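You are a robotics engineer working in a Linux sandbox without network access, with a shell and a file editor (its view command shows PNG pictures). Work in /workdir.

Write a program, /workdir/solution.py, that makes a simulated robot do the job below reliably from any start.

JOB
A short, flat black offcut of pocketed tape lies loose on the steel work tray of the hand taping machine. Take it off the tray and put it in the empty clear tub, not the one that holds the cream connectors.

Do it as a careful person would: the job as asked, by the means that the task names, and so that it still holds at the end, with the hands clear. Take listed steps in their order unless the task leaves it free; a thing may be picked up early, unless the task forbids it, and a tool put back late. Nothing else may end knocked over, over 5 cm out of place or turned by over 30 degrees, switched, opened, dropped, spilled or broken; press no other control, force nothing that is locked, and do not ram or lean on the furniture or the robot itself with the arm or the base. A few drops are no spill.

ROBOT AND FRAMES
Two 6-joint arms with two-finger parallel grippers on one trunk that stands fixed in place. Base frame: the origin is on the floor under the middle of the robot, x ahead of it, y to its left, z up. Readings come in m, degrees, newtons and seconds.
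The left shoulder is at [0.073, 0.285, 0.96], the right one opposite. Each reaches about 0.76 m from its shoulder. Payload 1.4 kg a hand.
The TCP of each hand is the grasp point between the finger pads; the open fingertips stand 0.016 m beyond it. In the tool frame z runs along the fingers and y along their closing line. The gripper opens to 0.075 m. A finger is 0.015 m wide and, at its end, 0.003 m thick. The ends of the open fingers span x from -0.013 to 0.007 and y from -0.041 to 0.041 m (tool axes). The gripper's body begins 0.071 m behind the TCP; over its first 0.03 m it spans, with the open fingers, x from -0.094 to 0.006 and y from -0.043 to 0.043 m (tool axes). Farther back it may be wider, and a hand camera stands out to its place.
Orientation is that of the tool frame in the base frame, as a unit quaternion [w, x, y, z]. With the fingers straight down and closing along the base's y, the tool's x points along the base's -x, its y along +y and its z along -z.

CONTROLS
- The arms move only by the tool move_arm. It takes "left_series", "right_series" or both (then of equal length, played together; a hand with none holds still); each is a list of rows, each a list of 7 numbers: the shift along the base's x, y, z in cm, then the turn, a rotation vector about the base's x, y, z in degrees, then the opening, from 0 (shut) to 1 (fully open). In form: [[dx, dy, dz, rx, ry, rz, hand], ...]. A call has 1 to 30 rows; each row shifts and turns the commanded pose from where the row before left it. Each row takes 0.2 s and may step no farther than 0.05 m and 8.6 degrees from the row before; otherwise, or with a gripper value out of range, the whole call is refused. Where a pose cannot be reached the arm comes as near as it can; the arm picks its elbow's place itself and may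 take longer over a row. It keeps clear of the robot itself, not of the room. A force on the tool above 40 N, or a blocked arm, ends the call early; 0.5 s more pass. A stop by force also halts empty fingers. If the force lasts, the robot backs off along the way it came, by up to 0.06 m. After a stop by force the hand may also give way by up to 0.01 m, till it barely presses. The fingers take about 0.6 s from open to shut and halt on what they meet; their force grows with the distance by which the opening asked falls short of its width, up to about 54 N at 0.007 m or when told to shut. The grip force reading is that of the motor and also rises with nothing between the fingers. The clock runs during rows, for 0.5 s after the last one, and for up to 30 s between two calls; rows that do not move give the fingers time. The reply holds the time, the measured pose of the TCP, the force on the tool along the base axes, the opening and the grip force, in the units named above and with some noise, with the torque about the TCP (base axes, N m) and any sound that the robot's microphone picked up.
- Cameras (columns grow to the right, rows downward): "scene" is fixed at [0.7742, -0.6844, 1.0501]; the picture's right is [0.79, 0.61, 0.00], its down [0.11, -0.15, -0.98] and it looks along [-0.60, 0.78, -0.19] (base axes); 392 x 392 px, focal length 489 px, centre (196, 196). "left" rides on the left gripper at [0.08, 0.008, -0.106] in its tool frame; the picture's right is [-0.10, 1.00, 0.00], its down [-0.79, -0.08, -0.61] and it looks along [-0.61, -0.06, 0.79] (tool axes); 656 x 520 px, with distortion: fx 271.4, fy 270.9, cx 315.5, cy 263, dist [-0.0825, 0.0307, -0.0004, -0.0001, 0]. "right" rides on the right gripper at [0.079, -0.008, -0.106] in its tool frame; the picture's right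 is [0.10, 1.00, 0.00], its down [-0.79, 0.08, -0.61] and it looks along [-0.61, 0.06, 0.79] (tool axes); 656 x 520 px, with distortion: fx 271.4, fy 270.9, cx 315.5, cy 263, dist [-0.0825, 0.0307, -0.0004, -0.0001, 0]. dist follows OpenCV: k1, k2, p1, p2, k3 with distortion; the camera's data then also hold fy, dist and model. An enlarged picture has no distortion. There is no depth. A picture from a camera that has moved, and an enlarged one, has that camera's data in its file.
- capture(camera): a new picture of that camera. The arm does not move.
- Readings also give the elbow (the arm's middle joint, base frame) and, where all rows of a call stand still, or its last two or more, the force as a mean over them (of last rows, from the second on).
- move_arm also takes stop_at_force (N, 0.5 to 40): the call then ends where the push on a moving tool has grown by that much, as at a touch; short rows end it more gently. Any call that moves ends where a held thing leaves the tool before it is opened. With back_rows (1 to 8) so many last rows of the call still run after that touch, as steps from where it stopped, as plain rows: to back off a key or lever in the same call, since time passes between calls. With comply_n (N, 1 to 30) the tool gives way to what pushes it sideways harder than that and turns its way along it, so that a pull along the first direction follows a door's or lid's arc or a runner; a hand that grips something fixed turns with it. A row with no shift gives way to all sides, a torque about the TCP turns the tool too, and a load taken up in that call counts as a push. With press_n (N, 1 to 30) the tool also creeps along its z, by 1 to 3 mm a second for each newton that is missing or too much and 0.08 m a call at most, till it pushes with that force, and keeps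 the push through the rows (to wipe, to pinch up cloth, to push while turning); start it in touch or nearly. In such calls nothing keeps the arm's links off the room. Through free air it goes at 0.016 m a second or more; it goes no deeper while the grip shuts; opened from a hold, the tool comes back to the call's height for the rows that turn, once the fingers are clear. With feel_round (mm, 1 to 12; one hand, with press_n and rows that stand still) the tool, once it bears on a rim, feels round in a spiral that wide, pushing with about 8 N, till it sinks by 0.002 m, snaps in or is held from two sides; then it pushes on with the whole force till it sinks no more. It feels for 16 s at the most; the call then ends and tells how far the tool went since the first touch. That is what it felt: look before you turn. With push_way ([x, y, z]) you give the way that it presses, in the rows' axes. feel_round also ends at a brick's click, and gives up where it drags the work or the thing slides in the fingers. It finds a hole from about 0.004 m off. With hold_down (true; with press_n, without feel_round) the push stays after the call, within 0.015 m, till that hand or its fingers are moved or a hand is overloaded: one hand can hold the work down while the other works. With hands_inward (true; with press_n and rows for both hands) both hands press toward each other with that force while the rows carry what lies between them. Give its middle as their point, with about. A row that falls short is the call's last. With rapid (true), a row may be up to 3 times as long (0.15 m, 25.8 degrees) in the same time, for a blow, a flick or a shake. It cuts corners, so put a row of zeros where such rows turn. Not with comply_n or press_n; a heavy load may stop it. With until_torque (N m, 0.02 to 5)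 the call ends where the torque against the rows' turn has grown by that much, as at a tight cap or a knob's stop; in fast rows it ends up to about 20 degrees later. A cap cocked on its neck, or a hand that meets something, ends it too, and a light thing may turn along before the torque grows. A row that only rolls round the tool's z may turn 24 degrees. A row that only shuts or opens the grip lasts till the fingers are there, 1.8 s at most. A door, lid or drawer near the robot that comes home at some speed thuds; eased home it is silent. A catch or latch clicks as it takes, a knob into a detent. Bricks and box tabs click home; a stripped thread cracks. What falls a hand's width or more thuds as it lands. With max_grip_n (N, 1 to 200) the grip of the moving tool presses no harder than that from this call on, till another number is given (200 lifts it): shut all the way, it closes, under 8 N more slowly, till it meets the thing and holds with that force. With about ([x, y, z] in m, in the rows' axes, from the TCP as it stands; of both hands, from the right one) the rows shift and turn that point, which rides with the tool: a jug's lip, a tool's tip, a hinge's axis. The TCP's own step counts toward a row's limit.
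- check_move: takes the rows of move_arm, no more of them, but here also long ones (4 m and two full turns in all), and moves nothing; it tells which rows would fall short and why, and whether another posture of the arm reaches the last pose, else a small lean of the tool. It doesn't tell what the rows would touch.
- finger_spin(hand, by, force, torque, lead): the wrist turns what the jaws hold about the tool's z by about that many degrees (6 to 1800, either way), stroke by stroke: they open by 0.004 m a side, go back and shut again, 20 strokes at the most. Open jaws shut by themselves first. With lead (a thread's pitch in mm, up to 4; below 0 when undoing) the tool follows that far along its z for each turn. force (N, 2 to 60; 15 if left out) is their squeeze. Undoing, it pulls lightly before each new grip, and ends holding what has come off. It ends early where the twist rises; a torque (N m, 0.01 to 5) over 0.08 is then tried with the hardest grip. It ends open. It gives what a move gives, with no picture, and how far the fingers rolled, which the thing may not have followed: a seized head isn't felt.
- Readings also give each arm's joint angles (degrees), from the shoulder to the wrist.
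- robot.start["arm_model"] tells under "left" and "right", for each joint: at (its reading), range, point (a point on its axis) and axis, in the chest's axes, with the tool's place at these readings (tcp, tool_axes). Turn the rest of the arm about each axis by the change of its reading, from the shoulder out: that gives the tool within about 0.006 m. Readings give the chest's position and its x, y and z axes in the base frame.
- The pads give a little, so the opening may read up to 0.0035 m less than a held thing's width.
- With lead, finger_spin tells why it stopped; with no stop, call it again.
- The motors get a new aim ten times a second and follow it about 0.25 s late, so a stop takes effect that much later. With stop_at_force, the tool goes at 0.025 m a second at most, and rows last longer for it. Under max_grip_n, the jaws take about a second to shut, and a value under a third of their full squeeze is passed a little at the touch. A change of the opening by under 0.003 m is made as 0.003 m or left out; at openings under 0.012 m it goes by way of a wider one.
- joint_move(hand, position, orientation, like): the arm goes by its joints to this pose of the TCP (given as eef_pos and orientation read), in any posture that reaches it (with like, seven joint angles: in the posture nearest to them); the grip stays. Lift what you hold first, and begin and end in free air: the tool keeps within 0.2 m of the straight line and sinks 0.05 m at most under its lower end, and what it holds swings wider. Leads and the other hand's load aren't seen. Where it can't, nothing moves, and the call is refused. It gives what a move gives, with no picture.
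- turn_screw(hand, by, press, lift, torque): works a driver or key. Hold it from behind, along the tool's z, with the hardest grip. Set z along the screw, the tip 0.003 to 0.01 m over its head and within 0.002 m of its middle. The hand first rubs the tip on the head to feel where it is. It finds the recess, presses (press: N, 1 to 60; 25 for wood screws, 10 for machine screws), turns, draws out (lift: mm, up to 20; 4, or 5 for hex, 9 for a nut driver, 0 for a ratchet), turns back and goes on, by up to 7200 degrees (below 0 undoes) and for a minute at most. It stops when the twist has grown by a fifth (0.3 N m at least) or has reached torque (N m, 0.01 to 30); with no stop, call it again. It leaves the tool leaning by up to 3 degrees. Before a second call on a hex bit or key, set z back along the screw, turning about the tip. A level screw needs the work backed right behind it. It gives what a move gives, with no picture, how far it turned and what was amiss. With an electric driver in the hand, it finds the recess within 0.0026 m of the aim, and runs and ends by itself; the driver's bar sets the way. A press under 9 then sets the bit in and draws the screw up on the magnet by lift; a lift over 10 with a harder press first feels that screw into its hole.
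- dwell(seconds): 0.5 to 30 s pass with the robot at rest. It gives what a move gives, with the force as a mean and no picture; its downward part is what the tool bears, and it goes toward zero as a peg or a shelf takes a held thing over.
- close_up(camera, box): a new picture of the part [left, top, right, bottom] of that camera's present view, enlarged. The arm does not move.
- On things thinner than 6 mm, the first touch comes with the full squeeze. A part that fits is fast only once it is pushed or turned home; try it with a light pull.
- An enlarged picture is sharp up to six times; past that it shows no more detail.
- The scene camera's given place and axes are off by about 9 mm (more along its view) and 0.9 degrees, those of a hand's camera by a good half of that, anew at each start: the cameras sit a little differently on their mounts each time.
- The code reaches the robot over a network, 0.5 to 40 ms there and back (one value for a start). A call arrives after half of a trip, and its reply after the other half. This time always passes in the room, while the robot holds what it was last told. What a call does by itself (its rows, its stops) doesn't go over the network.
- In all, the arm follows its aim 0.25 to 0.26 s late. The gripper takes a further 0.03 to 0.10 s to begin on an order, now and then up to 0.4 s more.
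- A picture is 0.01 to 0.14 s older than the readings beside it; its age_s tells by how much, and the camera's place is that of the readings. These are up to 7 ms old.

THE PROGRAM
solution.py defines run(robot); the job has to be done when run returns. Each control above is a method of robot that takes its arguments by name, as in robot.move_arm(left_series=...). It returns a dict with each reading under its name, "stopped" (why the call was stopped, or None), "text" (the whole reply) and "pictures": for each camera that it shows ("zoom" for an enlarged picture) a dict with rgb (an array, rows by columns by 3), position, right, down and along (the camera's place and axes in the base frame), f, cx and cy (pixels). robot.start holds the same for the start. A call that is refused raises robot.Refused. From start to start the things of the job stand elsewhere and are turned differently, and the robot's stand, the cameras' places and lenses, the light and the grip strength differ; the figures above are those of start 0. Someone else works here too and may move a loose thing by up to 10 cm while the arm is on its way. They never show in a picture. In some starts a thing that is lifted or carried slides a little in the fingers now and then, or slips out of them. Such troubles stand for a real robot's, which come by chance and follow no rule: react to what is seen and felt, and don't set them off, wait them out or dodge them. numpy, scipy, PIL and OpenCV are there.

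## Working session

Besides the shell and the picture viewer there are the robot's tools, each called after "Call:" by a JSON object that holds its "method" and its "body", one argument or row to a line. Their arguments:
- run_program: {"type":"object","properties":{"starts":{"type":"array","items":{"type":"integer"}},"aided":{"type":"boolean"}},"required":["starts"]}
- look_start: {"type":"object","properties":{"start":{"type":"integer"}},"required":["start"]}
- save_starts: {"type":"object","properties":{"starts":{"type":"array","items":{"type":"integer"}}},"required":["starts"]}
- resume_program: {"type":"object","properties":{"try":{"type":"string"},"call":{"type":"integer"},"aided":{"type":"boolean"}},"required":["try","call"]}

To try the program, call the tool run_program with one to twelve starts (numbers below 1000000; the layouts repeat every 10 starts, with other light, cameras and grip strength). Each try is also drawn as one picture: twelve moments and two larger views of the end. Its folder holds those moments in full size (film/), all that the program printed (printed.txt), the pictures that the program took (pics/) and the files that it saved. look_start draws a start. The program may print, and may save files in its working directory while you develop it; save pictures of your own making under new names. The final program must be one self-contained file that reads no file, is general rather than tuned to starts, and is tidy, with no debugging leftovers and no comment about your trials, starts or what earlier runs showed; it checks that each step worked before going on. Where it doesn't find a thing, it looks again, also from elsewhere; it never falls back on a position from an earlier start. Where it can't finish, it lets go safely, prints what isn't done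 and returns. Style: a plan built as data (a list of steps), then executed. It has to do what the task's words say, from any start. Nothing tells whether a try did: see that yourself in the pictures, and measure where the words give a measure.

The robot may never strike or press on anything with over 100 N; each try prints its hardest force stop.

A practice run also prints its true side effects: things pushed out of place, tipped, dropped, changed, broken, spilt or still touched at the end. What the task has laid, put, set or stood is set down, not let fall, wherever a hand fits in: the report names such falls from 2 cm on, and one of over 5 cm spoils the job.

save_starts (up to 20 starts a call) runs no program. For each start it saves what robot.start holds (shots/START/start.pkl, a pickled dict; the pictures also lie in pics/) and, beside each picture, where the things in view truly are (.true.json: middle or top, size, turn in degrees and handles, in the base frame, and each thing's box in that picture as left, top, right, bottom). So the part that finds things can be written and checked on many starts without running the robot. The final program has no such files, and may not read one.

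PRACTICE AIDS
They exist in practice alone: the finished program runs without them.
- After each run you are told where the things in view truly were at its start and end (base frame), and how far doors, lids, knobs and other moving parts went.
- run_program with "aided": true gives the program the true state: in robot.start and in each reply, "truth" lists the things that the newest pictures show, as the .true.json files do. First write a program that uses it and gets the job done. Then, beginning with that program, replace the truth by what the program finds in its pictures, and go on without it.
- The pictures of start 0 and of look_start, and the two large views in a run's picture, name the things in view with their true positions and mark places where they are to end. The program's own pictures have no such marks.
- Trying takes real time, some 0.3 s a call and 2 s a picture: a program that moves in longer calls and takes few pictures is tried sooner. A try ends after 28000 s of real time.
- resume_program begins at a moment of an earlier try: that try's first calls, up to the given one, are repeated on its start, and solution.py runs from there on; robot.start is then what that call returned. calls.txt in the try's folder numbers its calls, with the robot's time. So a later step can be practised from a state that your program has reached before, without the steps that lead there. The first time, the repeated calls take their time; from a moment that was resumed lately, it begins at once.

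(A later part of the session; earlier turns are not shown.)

```bash
cd /workdir && cat src/b_vision.py
```

```text
# ---------------------------------------------------------------- pictures

def camera_pose(picture):
    axes = np.array([picture["right"], picture["down"], picture["along"]], float).T
    return frame(Rotation.from_matrix(axes).as_matrix(), picture["position"])


class View:
    """A hand camera's picture, with the best known poses of the camera and the tool."""

    def __init__(self, picture, camera, tool, opening):
        self.rgb = np.asarray(picture["rgb"], np.uint8)
        self.grey = cv2.cvtColor(self.rgb, cv2.COLOR_RGB2GRAY).astype(np.float32)
        self.lens = np.array([[picture["f"], 0, picture["cx"] - 0.5],
                              [0, picture.get("fy", picture["f"]), picture["cy"] - 0.5],
                              [0, 0, 1]])
        self.dist = np.array(picture.get("dist", np.zeros(5)), float)
        self.tool, self.opening = tool, opening
        self.place(camera)

    def place(self, camera):
        self.camera, self.hidden = camera, np.zeros(self.grey.shape, np.uint8)
        for part in gripper_parts(self.opening):
            self.hide(carry(self.tool, part), 0.001)

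    def project(self, points):
        local = carry(inverse(self.camera), points)
        flat = np.clip(local[..., :2] / np.maximum(local[..., 2:], 1e-3), -3, 3)
        r2 = (flat ** 2).sum(-1, keepdims=True)
        flat = flat * (1 + r2 * (self.dist[0] + r2 * self.dist[1]))
        return flat * self.lens[[0, 1], [0, 1]] + self.lens[:2, 2]

    def rays(self, pixels):
        flat = cv2.undistortPoints(np.asarray(pixels, float).reshape(-1, 1, 2), self.lens, self.dist)
        return unit(np.c_[flat[:, 0], np.ones(len(flat))] @ self.camera[:3, :3].T)

    def hide(self, corners, margin):
        """Leave out what lies behind a convex thing."""
        grown = (corners[:, None] + box_points([-margin] * 3, [margin] * 3, 1.0)).reshape(-1, 3)
        cv2.fillConvexPoly(self.hidden, cv2.convexHull(self.project(grown).astype(np.int32)), 1)

    def sample(self, points, image=None):
        """The picture's values at a 2-D array of points, and which of them can be seen."""
        pixels = self.project(points).astype(np.float32)
        values = cv2.remap(self.grey if image is None else image, pixels, None, cv2.INTER_LINEAR,
                           borderMode=cv2.BORDER_REPLICATE)
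        return values, cv2.remap(self.hidden, pixels, None, cv2.INTER_NEAREST, borderValue=1) == 0

    def smoothed(self, pose, size):
        """The grey picture without the detail that is finer than size at the pose."""
        pixels = size * self.lens[0, 0] / np.linalg.norm((pose - self.camera)[:3, 3])
        return cv2.GaussianBlur(self.grey, (0, 0), max(pixels, 0.3))


def plane_grid(plane, half, step):
    x, y = np.meshgrid(*[np.arange(-h, h + step / 2, step) for h in half], indexing="ij")
    return carry(plane, np.stack([x, y, 0 * x], -1))


def levelling_turn(view, limit):
    """The turn that lines the picture's straight edges up with the room's three axes."""
    ends = cv2.createLineSegmentDetector().detect(view.grey.astype(np.uint8))[0].reshape(-1, 2, 2)
    length = np.linalg.norm(ends[:, 0] - ends[:, 1], axis=1)
    column, row = ends.mean(1).astype(int).T
    near_gripper = cv2.dilate(view.hidden, np.ones((25, 25), np.uint8))
    keep = (length > 14) & (near_gripper[row, column] == 0)
    normals = unit(np.cross(view.rays(ends[keep, 0]), view.rays(ends[keep, 1])))
    weight = np.minimum(length[keep], 120) / 50

    def misses(vector):
        return np.abs(normals @ turn(vector).T).min(1)

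    def support(vector):
        return weight @ np.exp(-(misses(vector) / DEG) ** 2) * (1 - 0.1 * (vector @ vector) / limit ** 2)

    best = max(box_points([-limit] * 3, [limit] * 3, DEG), key=support)
    for scale in (DEG, DEG / 2):
        best = least_squares(lambda v: misses(v) * np.sqrt(weight), best, loss="arctan", f_scale=scale).x
    return turn(best)


# An edge of a model: its ends, and whether its left side, seen from the model's
# +z, is the brighter (1) or the darker one (-1), or it is just a fine line (0).
Edge = namedtuple("Edge", "start end shade weight")
Fit = namedtuple("Fit", "pose score seen")


def edge_answers(view, image, edges, pose, offsets):
    """How strongly each edge shows when moved sideways by each offset, from 0 to 1."""
    start, end = carry(pose, [e.start for e in edges]), carry(pose, [e.end for e in edges])
    middle = (start + end) / 2
    left = unit(np.cross(view.camera[:3, 3] - middle, end - start))
    along = np.linspace(start, end, 12, axis=1)
    points = along[:, :, None] + offsets[:, None] * left[:, None, None]
    values, seen = view.sample(points.reshape(-1, len(offsets), 3), image)
    profile = np.log(values + 25).reshape(points.shape[:3]).mean(1)
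    seen = ndimage.minimum_filter1d(seen.reshape(points.shape[:3]).all(1), 9, axis=1)
    pixel = np.linalg.norm(middle - view.camera[:3, 3], axis=1).mean() / view.lens[0, 0]
    blur = max(0.0005, 0.6 * pixel) / (offsets[1] - offsets[0])
    slope = ndimage.gaussian_filter1d(profile, blur, order=1, mode="nearest") * blur
    bend = ndimage.gaussian_filter1d(profile - profile.mean(1, keepdims=True), blur, order=2,
                                     mode="nearest") * blur ** 2
    shade = np.array([e.shade for e in edges])[:, None]
    strength = np.where(shade == 0, np.hypot(slope, 1.5 * bend) / 0.02, np.maximum(slope * shade, 0) / 0.08)
    return seen * strength / (1 + strength), seen[:, len(offsets) // 2], middle, left


def fit_edges(view, edges, guess, shift_spread, turn_spread, reaches):
    """Move a model from the guessed pose till its edges lie on the picture's edges."""
    pose, image = guess, view.smoothed(guess, 0.0002)
    weight = np.array([e.weight for e in edges], float)
    trust = np.eye(6) / shift_spread ** 2
    trust[3:, 3:] = guess[:3, :3] / np.square(turn_spread) @ guess[:3, :3].T
    for reach in reaches:
        offsets = np.arange(-round(reach * 12000) - 8, round(reach * 12000) + 9) * 0.00025
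        answers, seen, middle, left = edge_answers(view, image, edges, pose, offsets)
        moves = np.c_[left, np.cross(middle - pose[:3, 3], left)]
        so_far = np.r_[(pose - guess)[:3, 3], turn_vector(pose[:3, :3] @ guess[:3, :3].T)]
        step = np.zeros(6)
        for _ in range(8):
            away = offsets - (moves @ step)[:, None]
            near = np.exp(-0.5 * (away / reach) ** 2)
            pull = answers ** 3 * near
            target = (pull @ offsets) / (pull.sum(1) + 1e-12)
            sure = weight * seen * (answers * near).max(1) / reach ** 2
            step = np.linalg.solve((moves.T * sure) @ moves + trust,
                                   moves.T @ (sure * target) - trust @ so_far)
        pose = shifted(turned(pose, turn(step[3:])), step[:3])
    offsets = np.arange(-16, 17) * 0.00025
    answers, seen, _, _ = edge_answers(view, image, edges, pose, offsets)
    standing_out = answers[:, 14:19].max(1) - np.percentile(answers, 25, axis=1)
    weight_seen = weight * seen
    return Fit(pose, weight_seen @ standing_out / max(weight_seen.sum(), 1e-9), weight_seen.sum() / weight.sum())


def line_edges(start, end, shade, weight, piece):
    stops = np.linspace(start, end, int(np.linalg.norm(end - start) / piece) + 2)
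    return [Edge(a, b, shade, weight) for a, b in zip(stops, stops[1:])]


def rectangle_edges(middle, half, shade, weight, piece=1.0, round_corner=0.0):
    """The edges of a level rectangle, with its inside on their left."""
    corners = [np.add(middle, (a * half[0], b * half[1], 0)) for a, b in ((1, 1), (-1, 1), (-1, -1), (1, -1))]
    edges = []
    for a, b in zip(corners, corners[1:] + corners[:1]):
        trim = unit(b - a) * round_corner
        edges += line_edges(a + trim, b - trim, shade, weight, piece)
    return edges


# ---------------------------------------------------------------- finding things

def find_button(view):
    """The top of the machine's round green button, or None."""
    red, green, blue = np.moveaxis(cv2.GaussianBlur(view.rgb, (0, 0), 1).astype(float), -1, 0)
    is_green = (green > 1.15 * red + 5) & (green > 1.05 * blue + 5) & (green > 70)
    eye = view.camera[:3, 3]
    found = []
    for outline in cv2.findContours(is_green.astype(np.uint8), cv2.RETR_LIST, cv2.CHAIN_APPROX_NONE)[0]:
        rays = view.rays(outline)
        if len(rays) < 30 or rays[:, 2].max() > -0.5:
            continue
        ring = eye + rays * (BUTTON_HEIGHT - eye[2]) / rays[:, 2:]
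        middle = (ring.min(0) + ring.max(0)) / 2
        radii = np.linalg.norm(ring - middle, axis=1)
        around, _ = view.sample(middle + 2.2 * (ring - middle)[None])
        misfit = abs(radii.mean() / BUTTON_RADIUS - 1) + 2 * radii.std() / radii.mean()
        if misfit < 0.6 and np.median(around) > 120:
            found.append((misfit, middle))
    return min(found, key=lambda f: f[0])[1] if found else None


def fit_machine(view, button):
    """The button's place that best puts the tray's edges and walls on the picture's lines."""
    (front, side, _), (back, _, floor) = TRAY
    wall_front, (_, wall_end, top), ridge = MACHINE_PARTS[1, 0, 0], MACHINE_PARTS[0, 1], back + 0.002
    middle = np.array([(front + back) / 2, 0, floor])
    outline = np.array([(front, 0.2, floor), (front, side, floor), (wall_front, side, floor),
                        (wall_front, side, top), (ridge, side, top), (ridge, wall_end, top),
                        (back, wall_end, floor), (back, side, floor), (wall_front, side, floor)]) - middle
    edges = [edge for a, b in zip(outline, outline[1:]) for edge in line_edges(a, b, 0, 1, 0.03)]
    fit = fit_edges(view, edges, frame(position=button + middle), 0.008, 0.5 * DEG, (0.01, 0.006, 0.004, 0.002))
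    return fit.pose[:3, 3] - middle if fit.score > 0.2 and fit.seen > 0.25 else button


def finger_edges(opening):
    """The outline of the two fingertips as their camera sees it, in the tool frame."""
    edges = []
    for side in (-1, 1):
        outline = [(-0.025, 0.0, -0.004), (-0.015, 0.0, 0.006), (-0.005, 0.0, 0.016), (0.006, 0.0005, 0.016),
                   (0.006, 0.0025, 0.016), (0.006, 0.003, 0.014), (0.006, 0.005, 0.004), (0.006, 0.007, -0.006)]
        points = [np.array([x, side * (opening / 2 + y), z]) for x, y, z in outline]
        edges += [Edge(points[i], points[i + 1], side, 4 if i == 3 else 1) for i in (0, 1, 3, 5, 6)]
    return edges


POCKET_EDGES = [edge for x in POCKET_XS for edge in rectangle_edges(
    (x, 0, TAPE_HALF[2]), POCKET_HALF, 1, 1.0, round_corner=0.001)]


def faces(edge, eye):
    """Whether the side under an outline's edge is turned toward the eye, and by how much."""
    return (eye - edge.start) @ unit(np.cross(edge.end - edge.start, (0, 0, 1)))


def tape_edges(eye):
    """The offcut's outline as seen from eye, and its pockets; its ends count most."""
    edges = []
    for edge in rectangle_edges((0, 0, TAPE_HALF[2]), TAPE_HALF, -1, 0.7, piece=0.017, round_corner=0.001):
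        drop = np.array([0, 0, 2 * TAPE_HALF[2] * (faces(edge, eye) > 0)])
        is_end = edge.start[0] == edge.end[0]
        edges.append(Edge(edge.start - drop, edge.end - drop, edge.shade, 1.5 if is_end else edge.weight))
    return edges + POCKET_EDGES


def fit_tape(view, guess, reaches=(0.0015, 0.001, 0.0006, 0.0006)):
    edges = tape_edges(carry(inverse(guess), view.camera[:3, 3]))
    return fit_edges(view, edges, guess, 0.01, np.array([1.5, 10, 10]) * DEG, reaches)


def evidence(fit):
    return fit.score * fit.seen ** 0.4


def pocket_rows(view, plane, half):
    """Rows of evenly spaced light spots near a plane, as (spot numbers, points), best first."""
    grid = plane_grid(plane, half, 0.001)
    grey, seen = view.sample(grid, view.smoothed(plane, 0.0005))
    shade = ndimage.gaussian_filter(np.log(grey + 25), 2.8)
    xx, yy = ndimage.correlate1d(shade, [1, -2, 1], 0), ndimage.correlate1d(shade, [1, -2, 1], 1)
    xy = np.gradient(np.gradient(shade, axis=0), axis=1)
    spot = -((xx + yy) / 2 + np.hypot((xx - yy) / 2, xy)) * 2.8 ** 2 * seen
    peaks = np.argwhere((spot == ndimage.maximum_filter(spot, 9)) & (spot > 0.015))
    strength, spots = spot[tuple(peaks.T)], grid[tuple(peaks.T)]
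    gaps = np.linalg.norm(spots[:, None] - spots, axis=2)
    rows = []
    for first, second in np.argwhere((gaps > 0.011) & (gaps < 0.026)):
        row, stride, number = {0: first, 1: second}, spots[second] - spots[first], 1
        while number < len(POCKET_XS) - 1 and number - max(row) < 3:
            number += 1
            last = max(row)
            misses = np.linalg.norm(spots - spots[row[last]] - stride * (number - last), axis=1)
            if misses.min() < 0.2 * np.linalg.norm(stride):
                row[number] = misses.argmin()
                stride = (stride + (spots[row[number]] - spots[row[last]]) / (number - last)) / 2
        if len(row) >= 4:
            rows.append(row)
    rows.sort(key=lambda row: -np.sqrt(strength[list(row.values())]).sum())
    taken, chosen = set(), []
    for row in rows:
        if len(taken & set(row.values())) < 2:
            taken |= set(row.values())
            chosen.append((np.array(list(row)), spots[list(row.values())]))
    return chosen[:4]


def pose_from_pockets(view, plane, xs, spots):
    """The offcut's pose that puts the pockets at xs on the lines of sight to the spots."""
    eye, normal = view.camera[:3, 3], plane[:3, 2]
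    sights, along = unit(spots - eye), unit(spots[-1] - spots[0])
    flat = frame(np.c_[along, np.cross(normal, along), normal], spots.mean(0) - along * xs.mean())
    pockets = np.c_[xs, 0 * xs, 0 * xs + TAPE_HALF[2]]

    def pose(change):
        return flat @ frame(yaw_pitch_roll(change[3], change[4]), change[:3])

    def misses(change):
        off = np.cross(carry(pose(change), pockets) - eye, sights).ravel()
        return np.r_[off / 0.0007, change[2] / 0.03, change[4] / (15 * DEG)]

    return pose(least_squares(misses, np.zeros(5), loss="soft_l1").x)


def find_tape(view, plane, half):
    """The offcut near a rectangle of a plane, whose middle is where it is most expected, or None."""
    fits = [fit_tape(view, plane), fit_tape(view, plane, (0.003, 0.002, 0.0012, 0.0008, 0.0006))]
    for numbers, spots in pocket_rows(view, plane, half):
        first = (len(POCKET_XS) - 1 - numbers.max()) // 2
        fits.append(fit_tape(view, pose_from_pockets(view, plane, POCKET_XS[first + numbers], spots)))
    fits = [fit for fit in fits if np.all(np.abs(carry(inverse(plane), fit.pose[:3, 3])) < (*half, 0.05))]
    if not fits:
        return None
    best = max(fits, key=evidence)
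    pitch = POCKET_XS[1] - POCKET_XS[0]
    best = max((fit_tape(view, best.pose @ frame(position=(pockets * pitch, 0, 0))) for pockets in range(-3, 4)),
               key=evidence)
    return best if best.score > 0.3 and best.seen > 0.5 else None


def cream_spots(view, plane, half):
    """Points of a plane at which the picture shows the connectors' cream and gold."""
    grid = plane_grid(plane, half, 0.002)
    rgb, seen = view.sample(grid, cv2.GaussianBlur(view.rgb, (0, 0), 1.5))
    red, green, blue = np.moveaxis(np.log(rgb + 15.0), -1, 0)
    yellow = (red + green) / 2 - blue
    cream = seen & (yellow > np.median(yellow[seen]) + 0.2) & (red - green < 0.3) if seen.any() else seen
    return grid[ndimage.binary_opening(cream, np.ones((3, 3)))]


def tub_edges(shape, eye):
    """The lines that a clear tub shows to a camera at eye, in the tub's frame."""
    def from_outside(edge):
        return faces(edge, eye) > 0.004 + 0.09 * eye[2]

    rim = rectangle_edges((0, 0, shape.height - 0.0005), shape.rim, 0, 1.0, 0.022, 0.011)
    foot = rectangle_edges((0, 0, 0.001), shape.floor + 0.001, 0, 0.4, 0.022, 0.011)
    floor = rectangle_edges((0, 0, TUB_FLOOR), shape.floor - 0.0036, 0, 0.4, 0.022, 0.009)
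    return rim + [e for e in foot if from_outside(e)] + [e for e in floor if not from_outside(e)]


def tub_guesses(view, shape, ground, half, yaws):
    """Poses on a rectangle of the ground plane at which a tub's rim and foot meet lines."""
    step = 0.0015
    image = view.smoothed(ground, 0.0005)
    span = np.array(half) + 0.11
    layers = []
    for height, size, weight in ((shape.height, shape.rim, 1.0), (0.002, shape.floor - 0.001, 0.4)):
        grey, seen = view.sample(plane_grid(ground @ frame(position=(0, 0, height)), span, step / 2), image)
        shade = ndimage.gaussian_filter(np.log(grey + 25), 1.0)
        dx, dy = np.gradient(shade)
        moments = [ndimage.gaussian_filter(m, 1.5)[::2, ::2] for m in (dx * dx, dx * dy, dy * dy)]
        layers.append((moments, ndimage.minimum_filter(seen, 7)[::2, ::2], size, weight))
    centres = plane_grid(np.eye(4), span, step / 2)[::2, ::2]
    outside = np.any(np.abs(centres[..., :2]) > half, -1)
    guesses = []
    for yaw in yaws:
        total = 0
        for (xx, xy, yy), seen, size, weight in layers:
            for axis in (0, 1):
                c, s = np.cos(yaw + axis * np.pi / 2), np.sin(yaw + axis * np.pi / 2)
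                across, along = c * c * xx + 2 * c * s * xy + s * s * yy, s * s * xx - 2 * c * s * xy + c * c * yy
                strength = np.sqrt(np.maximum(across - 2 * along, 0)) / 0.006
                line = np.where(seen, strength / (1 + strength), 0.2).astype(np.float32)
                run = np.linspace(-1, 1, 24) * (size[1 - axis] - 0.011)
                for side in (-1, 1):
                    cells = np.rint((side * size[axis] * np.array([c, s]) + np.outer(run, [-s, c])) / step)
                    mean = sum(np.roll(line, -cell, (0, 1)) for cell in cells.astype(int)) / len(run)
                    total = total + weight * np.log(mean + 0.15)
        total[outside] = -np.inf
        for _ in range(2):
            cell = np.unravel_index(total.argmax(), total.shape)
            guesses.append((total[cell], ground @ frame(turn([0, 0, yaw]), centres[cell])))
            total[np.linalg.norm(centres - centres[cell], axis=-1) < 0.02] = -np.inf
    chosen = []
    for _, pose in sorted(guesses, key=lambda guess: -guess[0]):
        if all(np.any(np.array(apart(like(pose, other), other)) > (0.008, 5 * DEG)) for other in chosen):
            chosen.append(pose)
    return chosen


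def fit_tub(view, shape, guess):
    edges = tub_edges(shape, carry(inverse(guess), view.camera[:3, 3]))
    return fit_edges(view, edges, guess, 0.005, np.array([0.7, 0.7, 3]) * DEG, (0.003, 0.002, 0.0012, 0.0008))



def find_tub(view, shape, ground, half, yaws):
    """The best fit of a tub that stands on a rectangle of the ground plane."""
    fits = [fit_tub(view, shape, guess) for guess in tub_guesses(view, shape, ground, half, yaws)[:6]]
    return max(fits, key=evidence)
```

```bash
cd /workdir && cat src/c_arm.py src/d_plan.py
```

```text
# ---------------------------------------------------------------- the robot

class Arm:
    """Kinematics of one arm, for many postures at once."""

    def __init__(self, start, side):
        model = start["arm_model"][side]
        chest = frame(np.array(start["chest axes"]).T, start["chest position"])
        self.moving = np.ptp(model["range"], axis=1) > 0
        self.home = np.radians(model["at"])[self.moving]
        self.low, self.high = np.radians(model["range"])[self.moving].T
        self.low[2] = 22 * DEG    # the elbow never goes straight
        self.points = carry(chest, model["point"])[self.moving]
        self.axes = unit(np.array(model["axis"])[self.moving] @ chest[:3, :3].T)
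        tool_axes = Rotation.from_matrix(np.array(model["tool_axes"]).T).as_matrix()
        self.home_pose = chest @ frame(tool_axes, model["tcp"])
        self.twists = np.zeros((6, 4, 4))
        self.twists[:, :3, :3] = np.cross(np.eye(3), self.axes[:, None])
        self.twists[:, :3, 3] = np.cross(self.points, self.axes)

    def forward(self, angles):
        """The tool's poses, and how each joint shifts and turns them."""
        poses = np.tile(np.eye(4), (len(angles), 1, 1))
        axes, points = [], []
        for axis, point, twist, angle in zip(self.axes, self.points, self.twists, (angles - self.home).T):
            axes.append(poses[:, :3, :3] @ axis)
            points.append(poses[:, :3, :3] @ point + poses[:, :3, 3])
            angle = angle[:, None, None]
            poses = poses @ (np.eye(4) + np.sin(angle) * twist + (1 - np.cos(angle)) * (twist @ twist))
        poses = poses @ self.home_pose
        shifts = np.cross(axes, poses[:, :3, 3] - points)
        return poses, np.concatenate([shifts, axes], -1).transpose(1, 2, 0)

    def solve(self, poses):
        """Joint angles for the poses, and the least angle left to a limit (below 0: out of reach)."""
        angles = np.tile(self.home, (len(poses), 1))
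        scale = np.array([1, 1, 1, 0.2, 0.2, 0.2])[:, None]
        for _ in range(14):
            reached, effect = self.forward(angles)
            twist = turn_vector(poses[:, :3, :3] @ reached[:, :3, :3].transpose(0, 2, 1))
            miss = np.c_[(poses - reached)[:, :3, 3], twist][..., None] * scale
            effect = (effect * scale).transpose(0, 2, 1)
            step = np.linalg.solve(effect @ effect.transpose(0, 2, 1) + 2e-5 * np.eye(6), effect @ miss)[..., 0]
            angles += step * np.minimum(1, 0.6 / (np.abs(step).max(1, keepdims=True) + 1e-9))
            angles[:, :5] = np.clip(angles[:, :5], self.low[:5] - 0.1, self.high[:5] + 0.1)
        angles[:, 5] = (angles[:, 5] + np.pi) % (2 * np.pi) - np.pi
        slack = np.minimum(angles - self.low, self.high - angles).min(1)
        return angles, np.where(np.abs(miss).max((1, 2)) < 0.001, slack, -1.0)


class Hand:
    """One arm with its gripper and camera. Its poses are the readings, set level by its pictures."""

    def __init__(self, robot, side):
        self.robot, self.side, self.arm = robot, side, Arm(robot.start, side)
        self.readings, self.asked_opening = robot.start, FULL_OPENING
        self.level, self.camera_shift, self.camera_score = np.eye(3), np.zeros(3), 0.5
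        self.wide_picture = robot.start["pictures"][side]
        self.mount = inverse(self.pose) @ camera_pose(self.wide_picture)
        self.level = levelling_turn(self.view(self.wide_picture), 8 * DEG)

    @property
    def pose(self):
        w, x, y, z = self.readings[self.side + "_orientation"]
        return frame(self.level @ Rotation.from_quat([x, y, z, w]).as_matrix(),
                     self.readings[self.side + "_eef_pos"])

    @property
    def opening(self):
        return self.readings[self.side + "_width"]

    @property
    def camera(self):
        """The camera's pose in the tool frame."""
        return shifted(self.mount, self.camera_shift)

    def skin(self, opening):
        return gripper_points(opening, self.camera[:3, 3])

    def solve(self, poses):
        poses = np.array(poses)
        poses[:, :3, :3] = self.level.T @ poses[:, :3, :3]
        return self.arm.solve(poses)

    def view(self, picture):
        return View(picture, self.pose @ self.camera, self.pose, self.opening)

    def look(self, points=None):
        """A new picture: the whole view, or enlarged round the points."""
        if points is None:
            return self.view(self.robot.capture(camera=self.side)["pictures"][self.side])
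        wide = self.view(self.wide_picture)
        size = np.array(wide.grey.shape[::-1])
        pixels = np.clip(wide.project(points), 0, size)
        half = size / 2 * np.clip((np.ptp(pixels, axis=0) / size).max(), 0.3, 0.8)
        middle = np.clip((pixels.min(0) + pixels.max(0)) / 2, half, size - half)
        box = [int(value) for value in np.r_[middle - half, middle + half]]
        return self.view(self.robot.close_up(camera=self.side, box=box)["pictures"]["zoom"])

    def locate_camera(self, view):
        """Correct the camera's place on the hand where the empty fingertips show clearly."""
        bare = copy.copy(view)
        bare.hidden = np.zeros_like(view.hidden)
        fit = fit_edges(bare, finger_edges(view.opening), view.tool, 0.004, 0.1 * DEG,
                        (0.006, 0.004, 0.002, 0.001, 0.0006))
        if fit.seen > 0.8 and fit.score > self.camera_score:
            self.camera_score = fit.score
            self.camera_shift = self.camera_shift - (inverse(view.tool) @ fit.pose)[:3, 3]
            view.place(self.pose @ self.camera)

    def send(self, rows, **options):
        rows = [[*map(float, row), self.asked_opening / FULL_OPENING] for row in rows]
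        for first in range(0, len(rows), 30):
            self.readings = self.robot.move_arm(**{self.side + "_series": rows[first:first + 30]}, **options)
            if self.readings["stopped"]:
                raise Setback(f"the {self.side} arm was stopped: {self.readings['stopped']}")

    def follow(self, path, stride):
        """Go from the present pose through the path's poses, by stride in each row at most."""
        rows = []
        for a, b in zip([self.pose] + list(path), path):
            shift, twist = (b - a)[:3, 3], self.level.T @ turn_vector(b[:3, :3] @ a[:3, :3].T)
            count = int(max(np.linalg.norm(shift), 0.25 * np.linalg.norm(twist)) / stride) + 1
            rows += [np.r_[shift * 100, twist / DEG] / count] * count
        self.send(rows + [np.zeros(6)])

    def reach(self, goal, tolerance, stride=0.008, tries=5):
        """Go straight to the goal, making up for the joints' lag; tells whether it got there."""
        for _ in range(tries):
            self.follow([goal], stride)
            distance, angle = apart(self.pose, goal)
            if max(distance, 0.1 * angle) < tolerance:
                return True
        return False

    def set_opening(self, opening):
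        self.asked_opening = opening
        self.send(np.zeros((3, 6)), max_grip_n=GRIP_FORCE)

    def joint_path(self, goal):
        """The poses that the tool passes when the joints go evenly to the goal."""
        angles, slack = self.solve([self.pose, goal])
        if slack[1] < 0:
            raise Setback(f"the {self.side} arm cannot reach where it has to go")
        count = int(np.ptp(angles, axis=0).max() / (5 * DEG)) + 4
        poses = self.arm.forward(np.linspace(*angles, count))[0]
        return np.array([turned(pose, self.level) for pose in poses])


# ---------------------------------------------------------------- planning

class Room:
    """What stands round the tray."""

    def __init__(self, button):
        self.button, self.tub, self.connector_tub = button, None, None

    @property
    def tray(self):
        """The middle of the tray's top."""
        return frame(position=self.button + np.r_[TRAY.mean(0)[:2], TRAY[1, 2]])

    def clearance(self, poses, points):
        """For each pose, how near the points that ride with it come to the machine or a tub."""
        tubs = [(self.tub, EMPTY_TUB), (self.connector_tub, CONNECTOR_TUB)]
        nearest = []
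        for pose in poses:
            placed = carry(pose, points)
            gaps = [box_distance(placed - self.button, part.mean(0), np.ptp(part, axis=0) / 2)
                    for part in MACHINE_PARTS]
            for tub, shape in tubs:
                if tub is not None:
                    local = carry(inverse(tub), placed)
                    gaps.append(np.hypot(wall_distance(shape, local), np.maximum(local[:, 2] - shape.height, 0)))
            nearest.append(np.min(gaps))
        return np.array(nearest)


def wall_distance(shape, points):
    """How far points in a tub's frame lie outside its wall, measured level."""
    share = np.clip(points[:, 2:] / shape.height, 0, 1)
    half = shape.floor + share * (shape.rim - shape.floor)
    return box_distance(points[:, :2], 0, half - TUB_ROUNDING) - TUB_ROUNDING


def tape_in_tub(corner, roll, stage):
    """The offcut's pose in the tub's frame, with its +x end toward the corner."""
    heading = np.arctan2(corner[1] * np.sin(stage.slant * DEG), corner[0] * np.cos(stage.slant * DEG))
    rotation = yaw_pitch_roll(heading, stage.slope * DEG, roll)
    corners = TAPE_CORNERS @ rotation.T
    level = corner * (EMPTY_TUB.floor - stage.gap - (corners[:, :2] * corner).max(0))
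    return frame(rotation, np.r_[level, TUB_FLOOR + stage.height - corners[:, 2].min()])


def hold_at(end, offset, pitch):
    """The tool's pose in the offcut's frame, with the fingertips level with its underside."""
    tips = frame(yaw_pitch_roll(0, pitch) @ TOOL_DOWN, (offset, 0, 0.005 * abs(np.sin(pitch)) - TAPE_HALF[2]))
    return frame(turn([0, 0, end])) @ tips @ frame(position=-TIP)


def ease(hand, room, poses, opening, needed=-1.0):
    """How much room the hand has at the poses: 1 is plenty, 0 is none."""
    joints = hand.solve(poses)[1].min() / (10 * DEG)
    return joints if joints <= needed else min(1, joints, room.clearance(poses, hand.skin(opening)).min() / 0.012)


def best_placing(hand, room, hold, needed=0.0):
    """For a hold on the offcut, the best (ease, corner of the tub, roll), or None."""
    choices = list(itertools.product(TUB_CORNERS, np.array(sorted(range(-32, 33, 4), key=abs)) * DEG))
    poses = np.array([[room.tub @ tape_in_tub(corner, roll, stage) @ hold for stage in LOWERING]
                      for corner, roll in choices])
    joints = hand.solve(poses.reshape(-1, 4, 4))[1].reshape(len(choices), -1).min(1) / (10 * DEG)
    skin, best = hand.skin(RELEASE_OPENING), None
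    for (corner, roll), way, free in zip(choices, poses, np.minimum(joints, 1)):
        cost = 0.4 * abs(roll)
        if free - cost > needed:
            score = min(free, room.clearance(way[1::2], skin).min() / 0.012) - cost
            if score > needed:
                needed, best = score, (score, corner, roll)
    return best


def best_hold(hand, room, tape):
    """The hold with which the offcut is best taken from where it lies and laid in the tub."""
    holds = [(0.5 * abs(pitch - 6 * DEG) + 10 * abs(offset), end, offset, pitch) for end, offset, pitch in itertools.product(
        (0, np.pi), (0, 0.008, -0.008, 0.018, -0.018), np.array([-8, 0, 8, 16, 24]) * DEG)]
    best, needed = None, -0.2
    for cost, end, offset, pitch in sorted(holds):
        if 1 - cost <= needed:
            break
        grasp = tape @ hold_at(end, offset, pitch)
        taking = ease(hand, room, [grasp, shifted(grasp, (0, 0, HOVER))], PICK_OPENING, 0)
        if taking > max(0.1, needed + cost):
            placing = best_placing(hand, room, hold_at(0, offset, pitch), needed + cost)
            if placing:
                best, needed = (end, offset, pitch), min(taking, placing[0]) - cost
    if best is None:
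        raise Setback("no hold on the offcut leaves the hand enough room")
    return hold_at(*best)
```

```bash
cd /workdir && cat src/e_steps.py; cat dev/wrap.py
```

```text
# ---------------------------------------------------------------- the steps

class Job:
    """What the steps know and hand on to each other."""

    def __init__(self, robot):
        self.hand, self.spare_hand = Hand(robot, "right"), Hand(robot, "left")
        self.room = None
        self.tape = None        # the offcut's pose where it lies
        self.hold = None        # the tool's pose in the offcut's frame
        self.grasp = None       # the tool's pose where it took the offcut
        self.placing = None     # the corner of the tub and the roll to go in with
        self.held = self.over_floor = self.done = False

    @property
    def carried(self):
        """The offcut's pose while it is held."""
        return self.hand.pose @ inverse(self.hold)

    def pose_at(self, stage):
        return self.room.tub @ tape_in_tub(*self.placing, stage) @ self.hold


def travel(job, goal):
    """Take the working hand to the goal along an arch that keeps clear of everything."""
    hand = job.hand
    path = hand.joint_path(goal)
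    points = hand.skin(max(hand.opening, hand.asked_opening))
    if job.held:
        points = np.vstack([points, carry(inverse(job.hold), TAPE_POINTS)])
    arch = np.sqrt(np.abs(np.sin(np.linspace(0, np.pi, len(path)))))
    best, most = path, -np.inf
    for bump in sorted(itertools.product((0, -0.025), (0, 0.025), (0, 0.02, 0.04, 0.07)), key=np.linalg.norm):
        way = np.array([shifted(pose, share * np.array(bump)) for pose, share in zip(path, arch)])
        free = min(job.room.clearance(way[1:-1], points).min() / 0.022,
                   hand.solve(way[1:-1])[1].min() / (4 * DEG), 1)
        if free > most + 0.1:
            best, most = way, free
        if most > 0.9:
            break
    hand.follow(best[1:], 0.025)


def rise(job, height):
    """Take the working hand straight up till its fingertips are that high over the tray."""
    hand = job.hand
    lift = job.room.tray[2, 3] + height - carry(hand.pose, TIP)[2]
    if lift > 0.005:
        ways = [shifted(hand.pose, (-back * lift, 0, lift)) for back in (0, 0.15, 0.3, 0.5)]
        slack = np.minimum(hand.solve(ways)[1], 4 * DEG)
        hand.reach(ways[slack.argmax()], 0.008, stride=0.012, tries=3)


def lookout(hand, position, yaw):
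    """A pose with the fingers down, leaning away from the shoulder as far as the reach needs."""
    outward = unit((position - hand.arm.points[0]) * (1, 1, 0))
    upright = frame(turn([0, 0, np.pi + yaw]) @ TOOL_DOWN, position)
    poses = [turned(upright, turn(np.cross(outward, (0, 0, lean * DEG)))) for lean in range(0, 45, 3)]
    return poses[np.minimum(hand.solve(poses)[1], 8 * DEG).argmax()]


def tub_outline(tub, shape, margin):
    return carry(tub, box_points([*(-shape.rim - margin), 0], [*(shape.rim + margin), shape.height], 1.0))


def tape_outline(tape, margin):
    return carry(tape, box_points(-TAPE_HALF - margin, TAPE_HALF + margin, 1.0))


def settled(tape):
    """The offcut's pose without the slight tilts that come from measuring."""
    yaw, pitch, roll = Rotation.from_matrix(tape[:3, :3]).as_euler("ZYX")
    return frame(yaw_pitch_roll(yaw, pitch * (abs(pitch) > 5 * DEG), roll * (abs(roll) > 10 * DEG)), tape[:3, 3])


def lies_in(tub, tape):
    """Whether the whole offcut is inside the tub's walls and no higher than its rim."""
    corners = carry(inverse(tub) @ tape, TAPE_CORNERS)
    return wall_distance(EMPTY_TUB, corners).max() < 0.008 and corners[:, 2].max() < EMPTY_TUB.height + 0.003


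def find_machine(job):
    """Place the machine by its green button."""
    hands = (job.hand, job.spare_hand)
    views = [hand.view(hand.wide_picture) for hand in hands]
    for shift in ((0, 0, 0), (-0.04, -0.04, 0.02), (0.10, 0, 0)):
        if any(shift):
            job.hand.reach(shifted(job.hand.pose, shift), 0.02, stride=0.025)
            views = [hand.look() for hand in hands]
        for view in views:
            button = find_button(view)
            if button is not None:
                job.room = Room(fit_machine(view, button))
                return
    raise Setback("the taping machine was not found")


def park_spare_hand(job):
    hand = job.spare_hand
    hand.follow(hand.joint_path(lookout(hand, np.array(PARKING), 0))[1:], 0.03)
    if np.linalg.norm(hand.pose[:3, 3] - PARKING) > 0.05:
        raise Setback("the left hand is still in the way")


def find_tubs(job, wide, close):
    """Look for the tub with the connectors and for the empty one, as far as they are not known."""
    room, yaws = job.room, np.arange(0, 180, 4) * DEG
    cream = cream_spots(wide, shifted(room.tray, (0, 0, 0.015)), TRAY_HALF - 0.02)
    if room.connector_tub is None and len(cream) > 30:
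        middle = frame(position=np.r_[np.median(cream, axis=0)[:2], room.tray[2, 3]])
        room.connector_tub = find_tub(wide, CONNECTOR_TUB, middle, (0.03, 0.04), yaws).pose
    if room.tub is None:
        rough = find_tub(close, EMPTY_TUB, room.tray, TRAY_HALF - 0.04, yaws).pose
        tub = fit_tub(job.hand.look(tub_outline(rough, EMPTY_TUB, 0.015)), EMPTY_TUB, rough)
        inside = wall_distance(EMPTY_TUB, carry(inverse(tub.pose), cream)) < 0
        if tub.score > 0.33 and tub.seen > 0.6 and inside.sum() < 10:
            room.tub = tub.pose


def survey(job):
    """Find the tubs and the offcut, from one place after another till they are seen."""
    hand, room = job.hand, job.room
    job.tape, hand.asked_opening = None, FULL_OPENING
    for number, (place, yaw) in enumerate(LOOKOUTS):
        travel(job, lookout(hand, room.button + place, yaw * DEG))
        if number == 0:
            room.tub = room.connector_tub = None
        wide = hand.look()
        hand.locate_camera(wide)
        room.button = fit_machine(wide, room.button)
        ahead = frame(position=np.r_[room.tray[0, 3], hand.pose[1, 3], room.tray[2, 3]])
        close = hand.look(plane_grid(ahead, (TRAY_HALF[0] + 0.02, 0.16), 0.02).reshape(-1, 3))
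        find_tubs(job, wide, close)
        for view in (close, wide):
            if job.tape is None:
                fit = find_tape(view, shifted(room.tray, (0, 0, 0.02)), TRAY_HALF + 0.03)
                job.tape = fit and settled(fit.pose)
        if job.tape is not None and room.tub is not None:
            job.done = lies_in(room.tub, job.tape)
            return
    raise Setback("the offcut was not found" if job.tape is None else "the empty tub was not found")


def see_tape_again(job):
    """Measure the lying offcut afresh from close by."""
    view = job.hand.look(np.vstack([tape_outline(job.tape, 0.015), carry(job.hand.pose, fingertips(job.hand))]))
    job.hand.locate_camera(view)
    fit = find_tape(view, job.tape, (0.11, 0.05))
    if fit is None:
        raise Setback("the offcut is no longer where it was")
    tape = like(settled(fit.pose), job.tape)
    distance, angle = apart(tape, job.tape)
    if distance > 0.03 or angle > 15 * DEG:
        raise Setback("the offcut has moved")
    job.tape = tape


def fingertips(hand):
    side = hand.opening / 2 + 0.015
    return box_points((-0.03, -side, -0.005), (0.012, side, 0.018), 1.0)


def line_up(job):
    """Bring the open fingers just over the offcut, steering by the hand's camera."""
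    hand = job.hand
    job.hold = best_hold(hand, job.room, job.tape)
    hand.asked_opening = PICK_OPENING
    travel(job, shifted(job.tape @ job.hold, (0, 0, HOVER)))
    for height in (0.035, 0.02, 0.014, 0.012):
        see_tape_again(job)
        miss = carry(inverse(job.tape), carry(hand.pose, TIP)) - carry(job.hold, TIP)
        if abs(miss[0]) < 0.005 and abs(miss[1]) < 0.003 and miss[2] < 0.026:
            return
        hand.reach(shifted(job.tape @ job.hold, (0, 0, height)), 0.003, tries=3)
    if abs(miss[1]) > 0.006:
        raise Setback("the fingers did not come over the offcut")


def check_grip(job):
    if not 0.016 < job.hand.opening < 0.029:
        raise Setback("the offcut is not between the fingers")


def grip(job):
    """Set the fingertips lightly on the tray on both sides of the offcut, and shut them."""
    hand = job.hand
    grasp = job.tape @ job.hold
    hand.follow([shifted(grasp, (0, 0, -0.006))], 0.004)
    if hand.pose[2, 3] > grasp[2, 3] - 0.001:
        hand.follow([shifted(grasp, (0, 0, -0.003))], 0.004)
    job.grasp, job.held = hand.pose, True
    job.tape = like(job.tape, grasp)
    job.hold = inverse(job.tape) @ grasp
    hand.set_opening(0)
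    check_grip(job)


def see_hold(job, view):
    """Measure how the offcut sits in the fingers."""
    check_grip(job)
    fit = find_tape(view, job.carried, (0.11, 0.03))
    if fit is None:
        raise Setback("the offcut is not seen in the fingers")
    tape = like(fit.pose, job.carried)
    across = view.tool[:3, 1] * np.sign(view.tool[:3, 1] @ tape[:3, 1])
    normal = unit(np.cross(tape[:3, 0], across))
    tape[:3, 1:3] = np.c_[np.cross(normal, tape[:3, 0]), normal]
    job.hold = inverse(tape) @ view.tool


def choose_placing(job):
    best = best_placing(job.hand, job.room, job.hold, -0.1)
    if best is None:
        raise Setback("the offcut cannot go into the tub the way it is held")
    job.placing = best[1:]


def lift(job):
    rise(job, EMPTY_TUB.height + 0.015)
    see_hold(job, job.hand.look(tape_outline(job.carried, 0.015)))


def see_tub(job, view, tape, search):
    """Measure the tub afresh in a picture that also shows the offcut; tells whether it showed clearly."""
    room = job.room
    view.hide(carry(tape, TAPE_CORNERS), 0.001)
    ground = frame(turn([0, 0, np.arctan2(room.tub[1, 0], room.tub[0, 0])]), room.tub[:3, 3])
    tub = find_tub(view, EMPTY_TUB, ground, (search, search), np.arange(-9, 10, 3) * DEG)
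    clear = tub.score > 0.33 and tub.seen > 0.4
    if clear:
        room.tub = tub.pose
    return clear


def see_tub_and_hold(job, search):
    view = job.hand.look(np.vstack([tape_outline(job.carried, 0.01), tub_outline(job.room.tub, EMPTY_TUB, 0.015)]))
    see_hold(job, view)
    return see_tub(job, view, job.carried, search)


def bring_over_tub(job):
    """Hold the offcut sloping over the tub, with its low end over a corner."""
    for _ in range(3):
        choose_placing(job)
        goal = job.pose_at(ABOVE)
        travel(job, goal)
        if not see_tub_and_hold(job, 0.11):
            raise Setback("the tub is no longer where it was")
        distance, angle = apart(goal, job.pose_at(ABOVE))
        if distance < 0.02 and angle < 8 * DEG:
            return
    raise Setback("the offcut did not come over the tub")


def lower(job):
    """Take the low end down inside the tub."""
    hand = job.hand
    if np.linalg.norm((hand.pose - job.pose_at(ABOVE))[:2, 3]) > 0.006:
        hand.reach(job.pose_at(ABOVE), 0.006, tries=2)
    hand.reach(job.pose_at(INSIDE), 0.004, tries=3)
    see_tub_and_hold(job, 0.008)
    low_end = carry(inverse(job.room.tub) @ job.carried, (TAPE_HALF[0], 0, 0))
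    if wall_distance(EMPTY_TUB, low_end[None])[0] > 0 or low_end[2] > 0.04:
        raise Setback("the offcut's low end did not go into the tub")
    job.over_floor = True


def seat(job):
    """Set the low end on the floor in the corner, then bring the other end under the rim."""
    for nudge in (0, 0.002, 0.004):
        for stage in (SEATED, FLATTENED):
            goal = job.pose_at(stage._replace(gap=stage.gap - nudge))
            job.hand.reach(goal, 0.003, stride=0.005, tries=3)
        see_tub_and_hold(job, 0.008)
        lowest = carry(inverse(job.room.tub) @ job.carried, TAPE_CORNERS)[:, 2].min()
        if lies_in(job.room.tub, job.carried) and lowest < TUB_FLOOR + 0.008:
            return
    raise Setback("the offcut did not go under the rim")


def release(job):
    """Open just enough to free the offcut, and draw the fingers out of the tub."""
    hand = job.hand
    job.tape = job.carried
    hand.set_opening(RELEASE_OPENING)
    job.held = job.over_floor = False
    rise(job, EMPTY_TUB.height + 0.04)


def check(job):
    hand, room = job.hand, job.room
    view = hand.look(tub_outline(room.tub, EMPTY_TUB, 0.02))
    tape = find_tape(view, job.tape, (0.11, 0.05))
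    if tape is None:
        raise Setback("the offcut is not seen in the tub")
    if not see_tub(job, view, tape.pose, 0.015) or not lies_in(room.tub, tape.pose):
        raise Setback("the offcut is not seen wholly in the tub")
    place, yaw = LOOKOUTS[0]
    travel(job, lookout(hand, room.button + place, yaw * DEG))
    job.done = True


def let_go(job):
    """Set down whatever is held, and take the hand up clear of the tray."""
    hand = job.hand
    if job.held and hand.opening > 0.003 and not job.over_floor:
        rise(job, EMPTY_TUB.height + 0.04)
        travel(job, shifted(job.grasp, (0, 0, HOVER)))
        hand.reach(job.grasp, 0.003, tries=3)
    if job.held:
        hand.set_opening(RELEASE_OPENING)
    job.held = job.over_floor = False
    if job.room is not None:
        rise(job, EMPTY_TUB.height + 0.04)


# Each step checks its own outcome; after a setback the plan goes on from back_to.
Step = namedtuple("Step", "name action back_to")
PLAN = [
    Step("find the machine", find_machine, "find the machine"),
    Step("park the left hand", park_spare_hand, "park the left hand"),
    Step("survey the tray", survey, "survey the tray"),
    Step("line up over the offcut", line_up, "survey the tray"),
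    Step("grip the offcut", grip, "survey the tray"),
    Step("lift the offcut", lift, "survey the tray"),
    Step("bring it over the empty tub", bring_over_tub, "survey the tray"),
    Step("lower one end into the tub", lower, "survey the tray"),
    Step("seat it under the rim", seat, "survey the tray"),
    Step("release it", release, "survey the tray"),
    Step("check that it lies in the tub", check, "survey the tray"),
]


def run(robot):
    job, names = Job(robot), [step.name for step in PLAN]
    index = setbacks = 0
    while not job.done:
        step = PLAN[index]
        try:
            step.action(job)
            index += 1
        except (Setback, robot.Refused) as trouble:
            print(f"Setback in '{step.name}': {trouble}")
            let_go(job)
            setbacks += 1
            if setbacks > MOST_SETBACKS:
                print("Not done: the offcut is not seen to lie in the empty tub.")
                return
            index = names.index(step.back_to)
    print("Done: the offcut lies in the empty tub.")


# ---- practice wrapper
import pickle as _pk, time as _tm
np.set_printoptions(precision=1, suppress=True, linewidth=220)
_run = run
_S = dict(mv=[], log=[], th={}, job=None, step='')
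def _ypr(T): return Rotation.from_matrix(T[:3,:3]).as_euler('ZYX',degrees=True)
def _err(T,name,dz=0):
    t=_S['th'].get(name)
    if T is None: return 'None'
    y=_ypr(T)
    if t is None: return str(np.r_[T[:3,3]*1000,y])
    y[0]=(y[0]-t['yaw']+90)%180-90
    return 'err'+str(np.r_[(T[:3,3]+[0,0,dz]-t['centre'])*1000,y])+' true tilt %s'%t.get('tilt')
class _Proxy:
    def __init__(s,r): s.r=r; s.start=r.start; s.Refused=r.Refused; s.last=r.start
    def _note(s,r):
        for t in r.get('truth') or []: _S['th'][t['name']]=t
    def move_arm(s,**k):
        r=s.r.move_arm(**k); _S['mv'].append((k,{a:b for a,b in r.items() if a!='pictures'},_S['step'])); s.last=r; s._note(r)
        side='right' if 'right_series' in k else 'left'; rows=np.array(k[side+'_series'])
        print('      mv',side[0],len(rows),'t=%.1f'%r['t'],'cmd',rows[:,:3].sum(0)*10,rows[:,3:6].sum(0),'pos',np.array(r[side+'_eef_pos'])*1000,'F',r[side+'_force'],'w %.1f'%(r[side+'_width']*1000),r[side+'_finger_force'],r['stopped'] or '', 'SOUND '+r['text'] if any(w in r['text'] for w in('thud','sound','heard')) else '')
        return r
    def _pic(s,r,k):
        s._note(r); j=_S['job']; h=j.hand if k['camera']==j.hand.side else j.spare_hand
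        _S['log'].append(dict(pic=list(r['pictures'].values())[0],cam=k['camera'],box=k.get('box'),tag=_S['step'],truth=r.get('truth'),read={a:b for a,b in s.last.items() if a not in('pictures','text')},
            tool=h.pose,camera=h.pose@h.camera,opening=h.opening,tape=j.tape,hold=j.hold,held=j.held,tub=j.room and j.room.tub,button=j.room and j.room.button))
        print('    pic',len(_S['log'])-1,k.get('box'))
        return r
    def capture(s,**k): return s._pic(s.r.capture(**k),k)
    def close_up(s,**k): return s._pic(s.r.close_up(**k),k)
def _trace(name,after):
    f=globals()[name]
    def g(*a,**k):
        t=_tm.process_time(); r=f(*a,**k); print('    ',name,after(r,*a),'(%.1fs)'%(_tm.process_time()-t)); return r
    globals()[name]=g
_TUB='near hand taper reject tub'
_trace('find_tape',lambda r,*a: r and (_err(r.pose,'tape sample'),'%.2f %.2f'%(r.score,r.seen)))
_trace('find_tub',lambda r,v,sh,*a: (_err(r.pose,_TUB if sh is EMPTY_TUB else 'connector feed tub',sh.height/2),'%.2f %.2f'%(r.score,r.seen)))
_trace('best_hold',lambda r,*a:(r[:3,3]*1000,_ypr(r)))
_trace('choose_placing',lambda r,j:(j.placing[0],round(j.placing[1]/DEG),'yaw',round(_ypr(j.pose_at(LOWERING[0]))[0]%360-180),'hold',j.hold[:3,3]*1000,_ypr(j.hold)))
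_trace('see_tape_again',lambda r,j:('tip in tape',carry(inverse(j.tape),carry(j.hand.pose,TIP))*1000,'cam',j.hand.camera_shift*1000,round(j.hand.camera_score,2)))
def _rel(tub,tape):
    c=carry(inverse(tub)@tape,TAPE_CORNERS); lo,hi=(c[4:],c[:4]) if c[4:,2].mean()<c[:4,2].mean() else (c[:4],c[4:])
    return 'low wall %.1f z %.1f | high wall %.1f z %.1f..%.1f | ypr %s'%(wall_distance(EMPTY_TUB,lo).max()*1000,lo[:,2].min()*1000,wall_distance(EMPTY_TUB,hi).max()*1000,hi[:,2].min()*1000,hi[:,2].max()*1000,_ypr(inverse(tub)@tape))
_trace('see_tub_and_hold',lambda r,j,*a:(r,_rel(j.room.tub,j.carried),'hold',j.hold[:3,3]*1000,_ypr(j.hold)))
_trace('lies_in',lambda r,tub,tape:(r,_rel(tub,tape)))
_J=Job
def Job(robot):
    j=_J.__new__(_J); _S['job']=j; j.__init__(robot); print('level',turn_vector(j.hand.level)/DEG); return j
def _named(st):
    def act(job):
        _S['step']=st.name; print('==',st.name); return st.action(job)
    return st._replace(action=act)
PLAN=[_named(s) for s in PLAN]
def run(robot):
    p=_Proxy(robot); p._note(robot.start)
    try: _run(p)
    finally:
        _pk.dump(_S['log'],open('log.pkl','wb')); _pk.dump(_S['mv'],open('mv.pkl','wb')); print(' '*1500)
```

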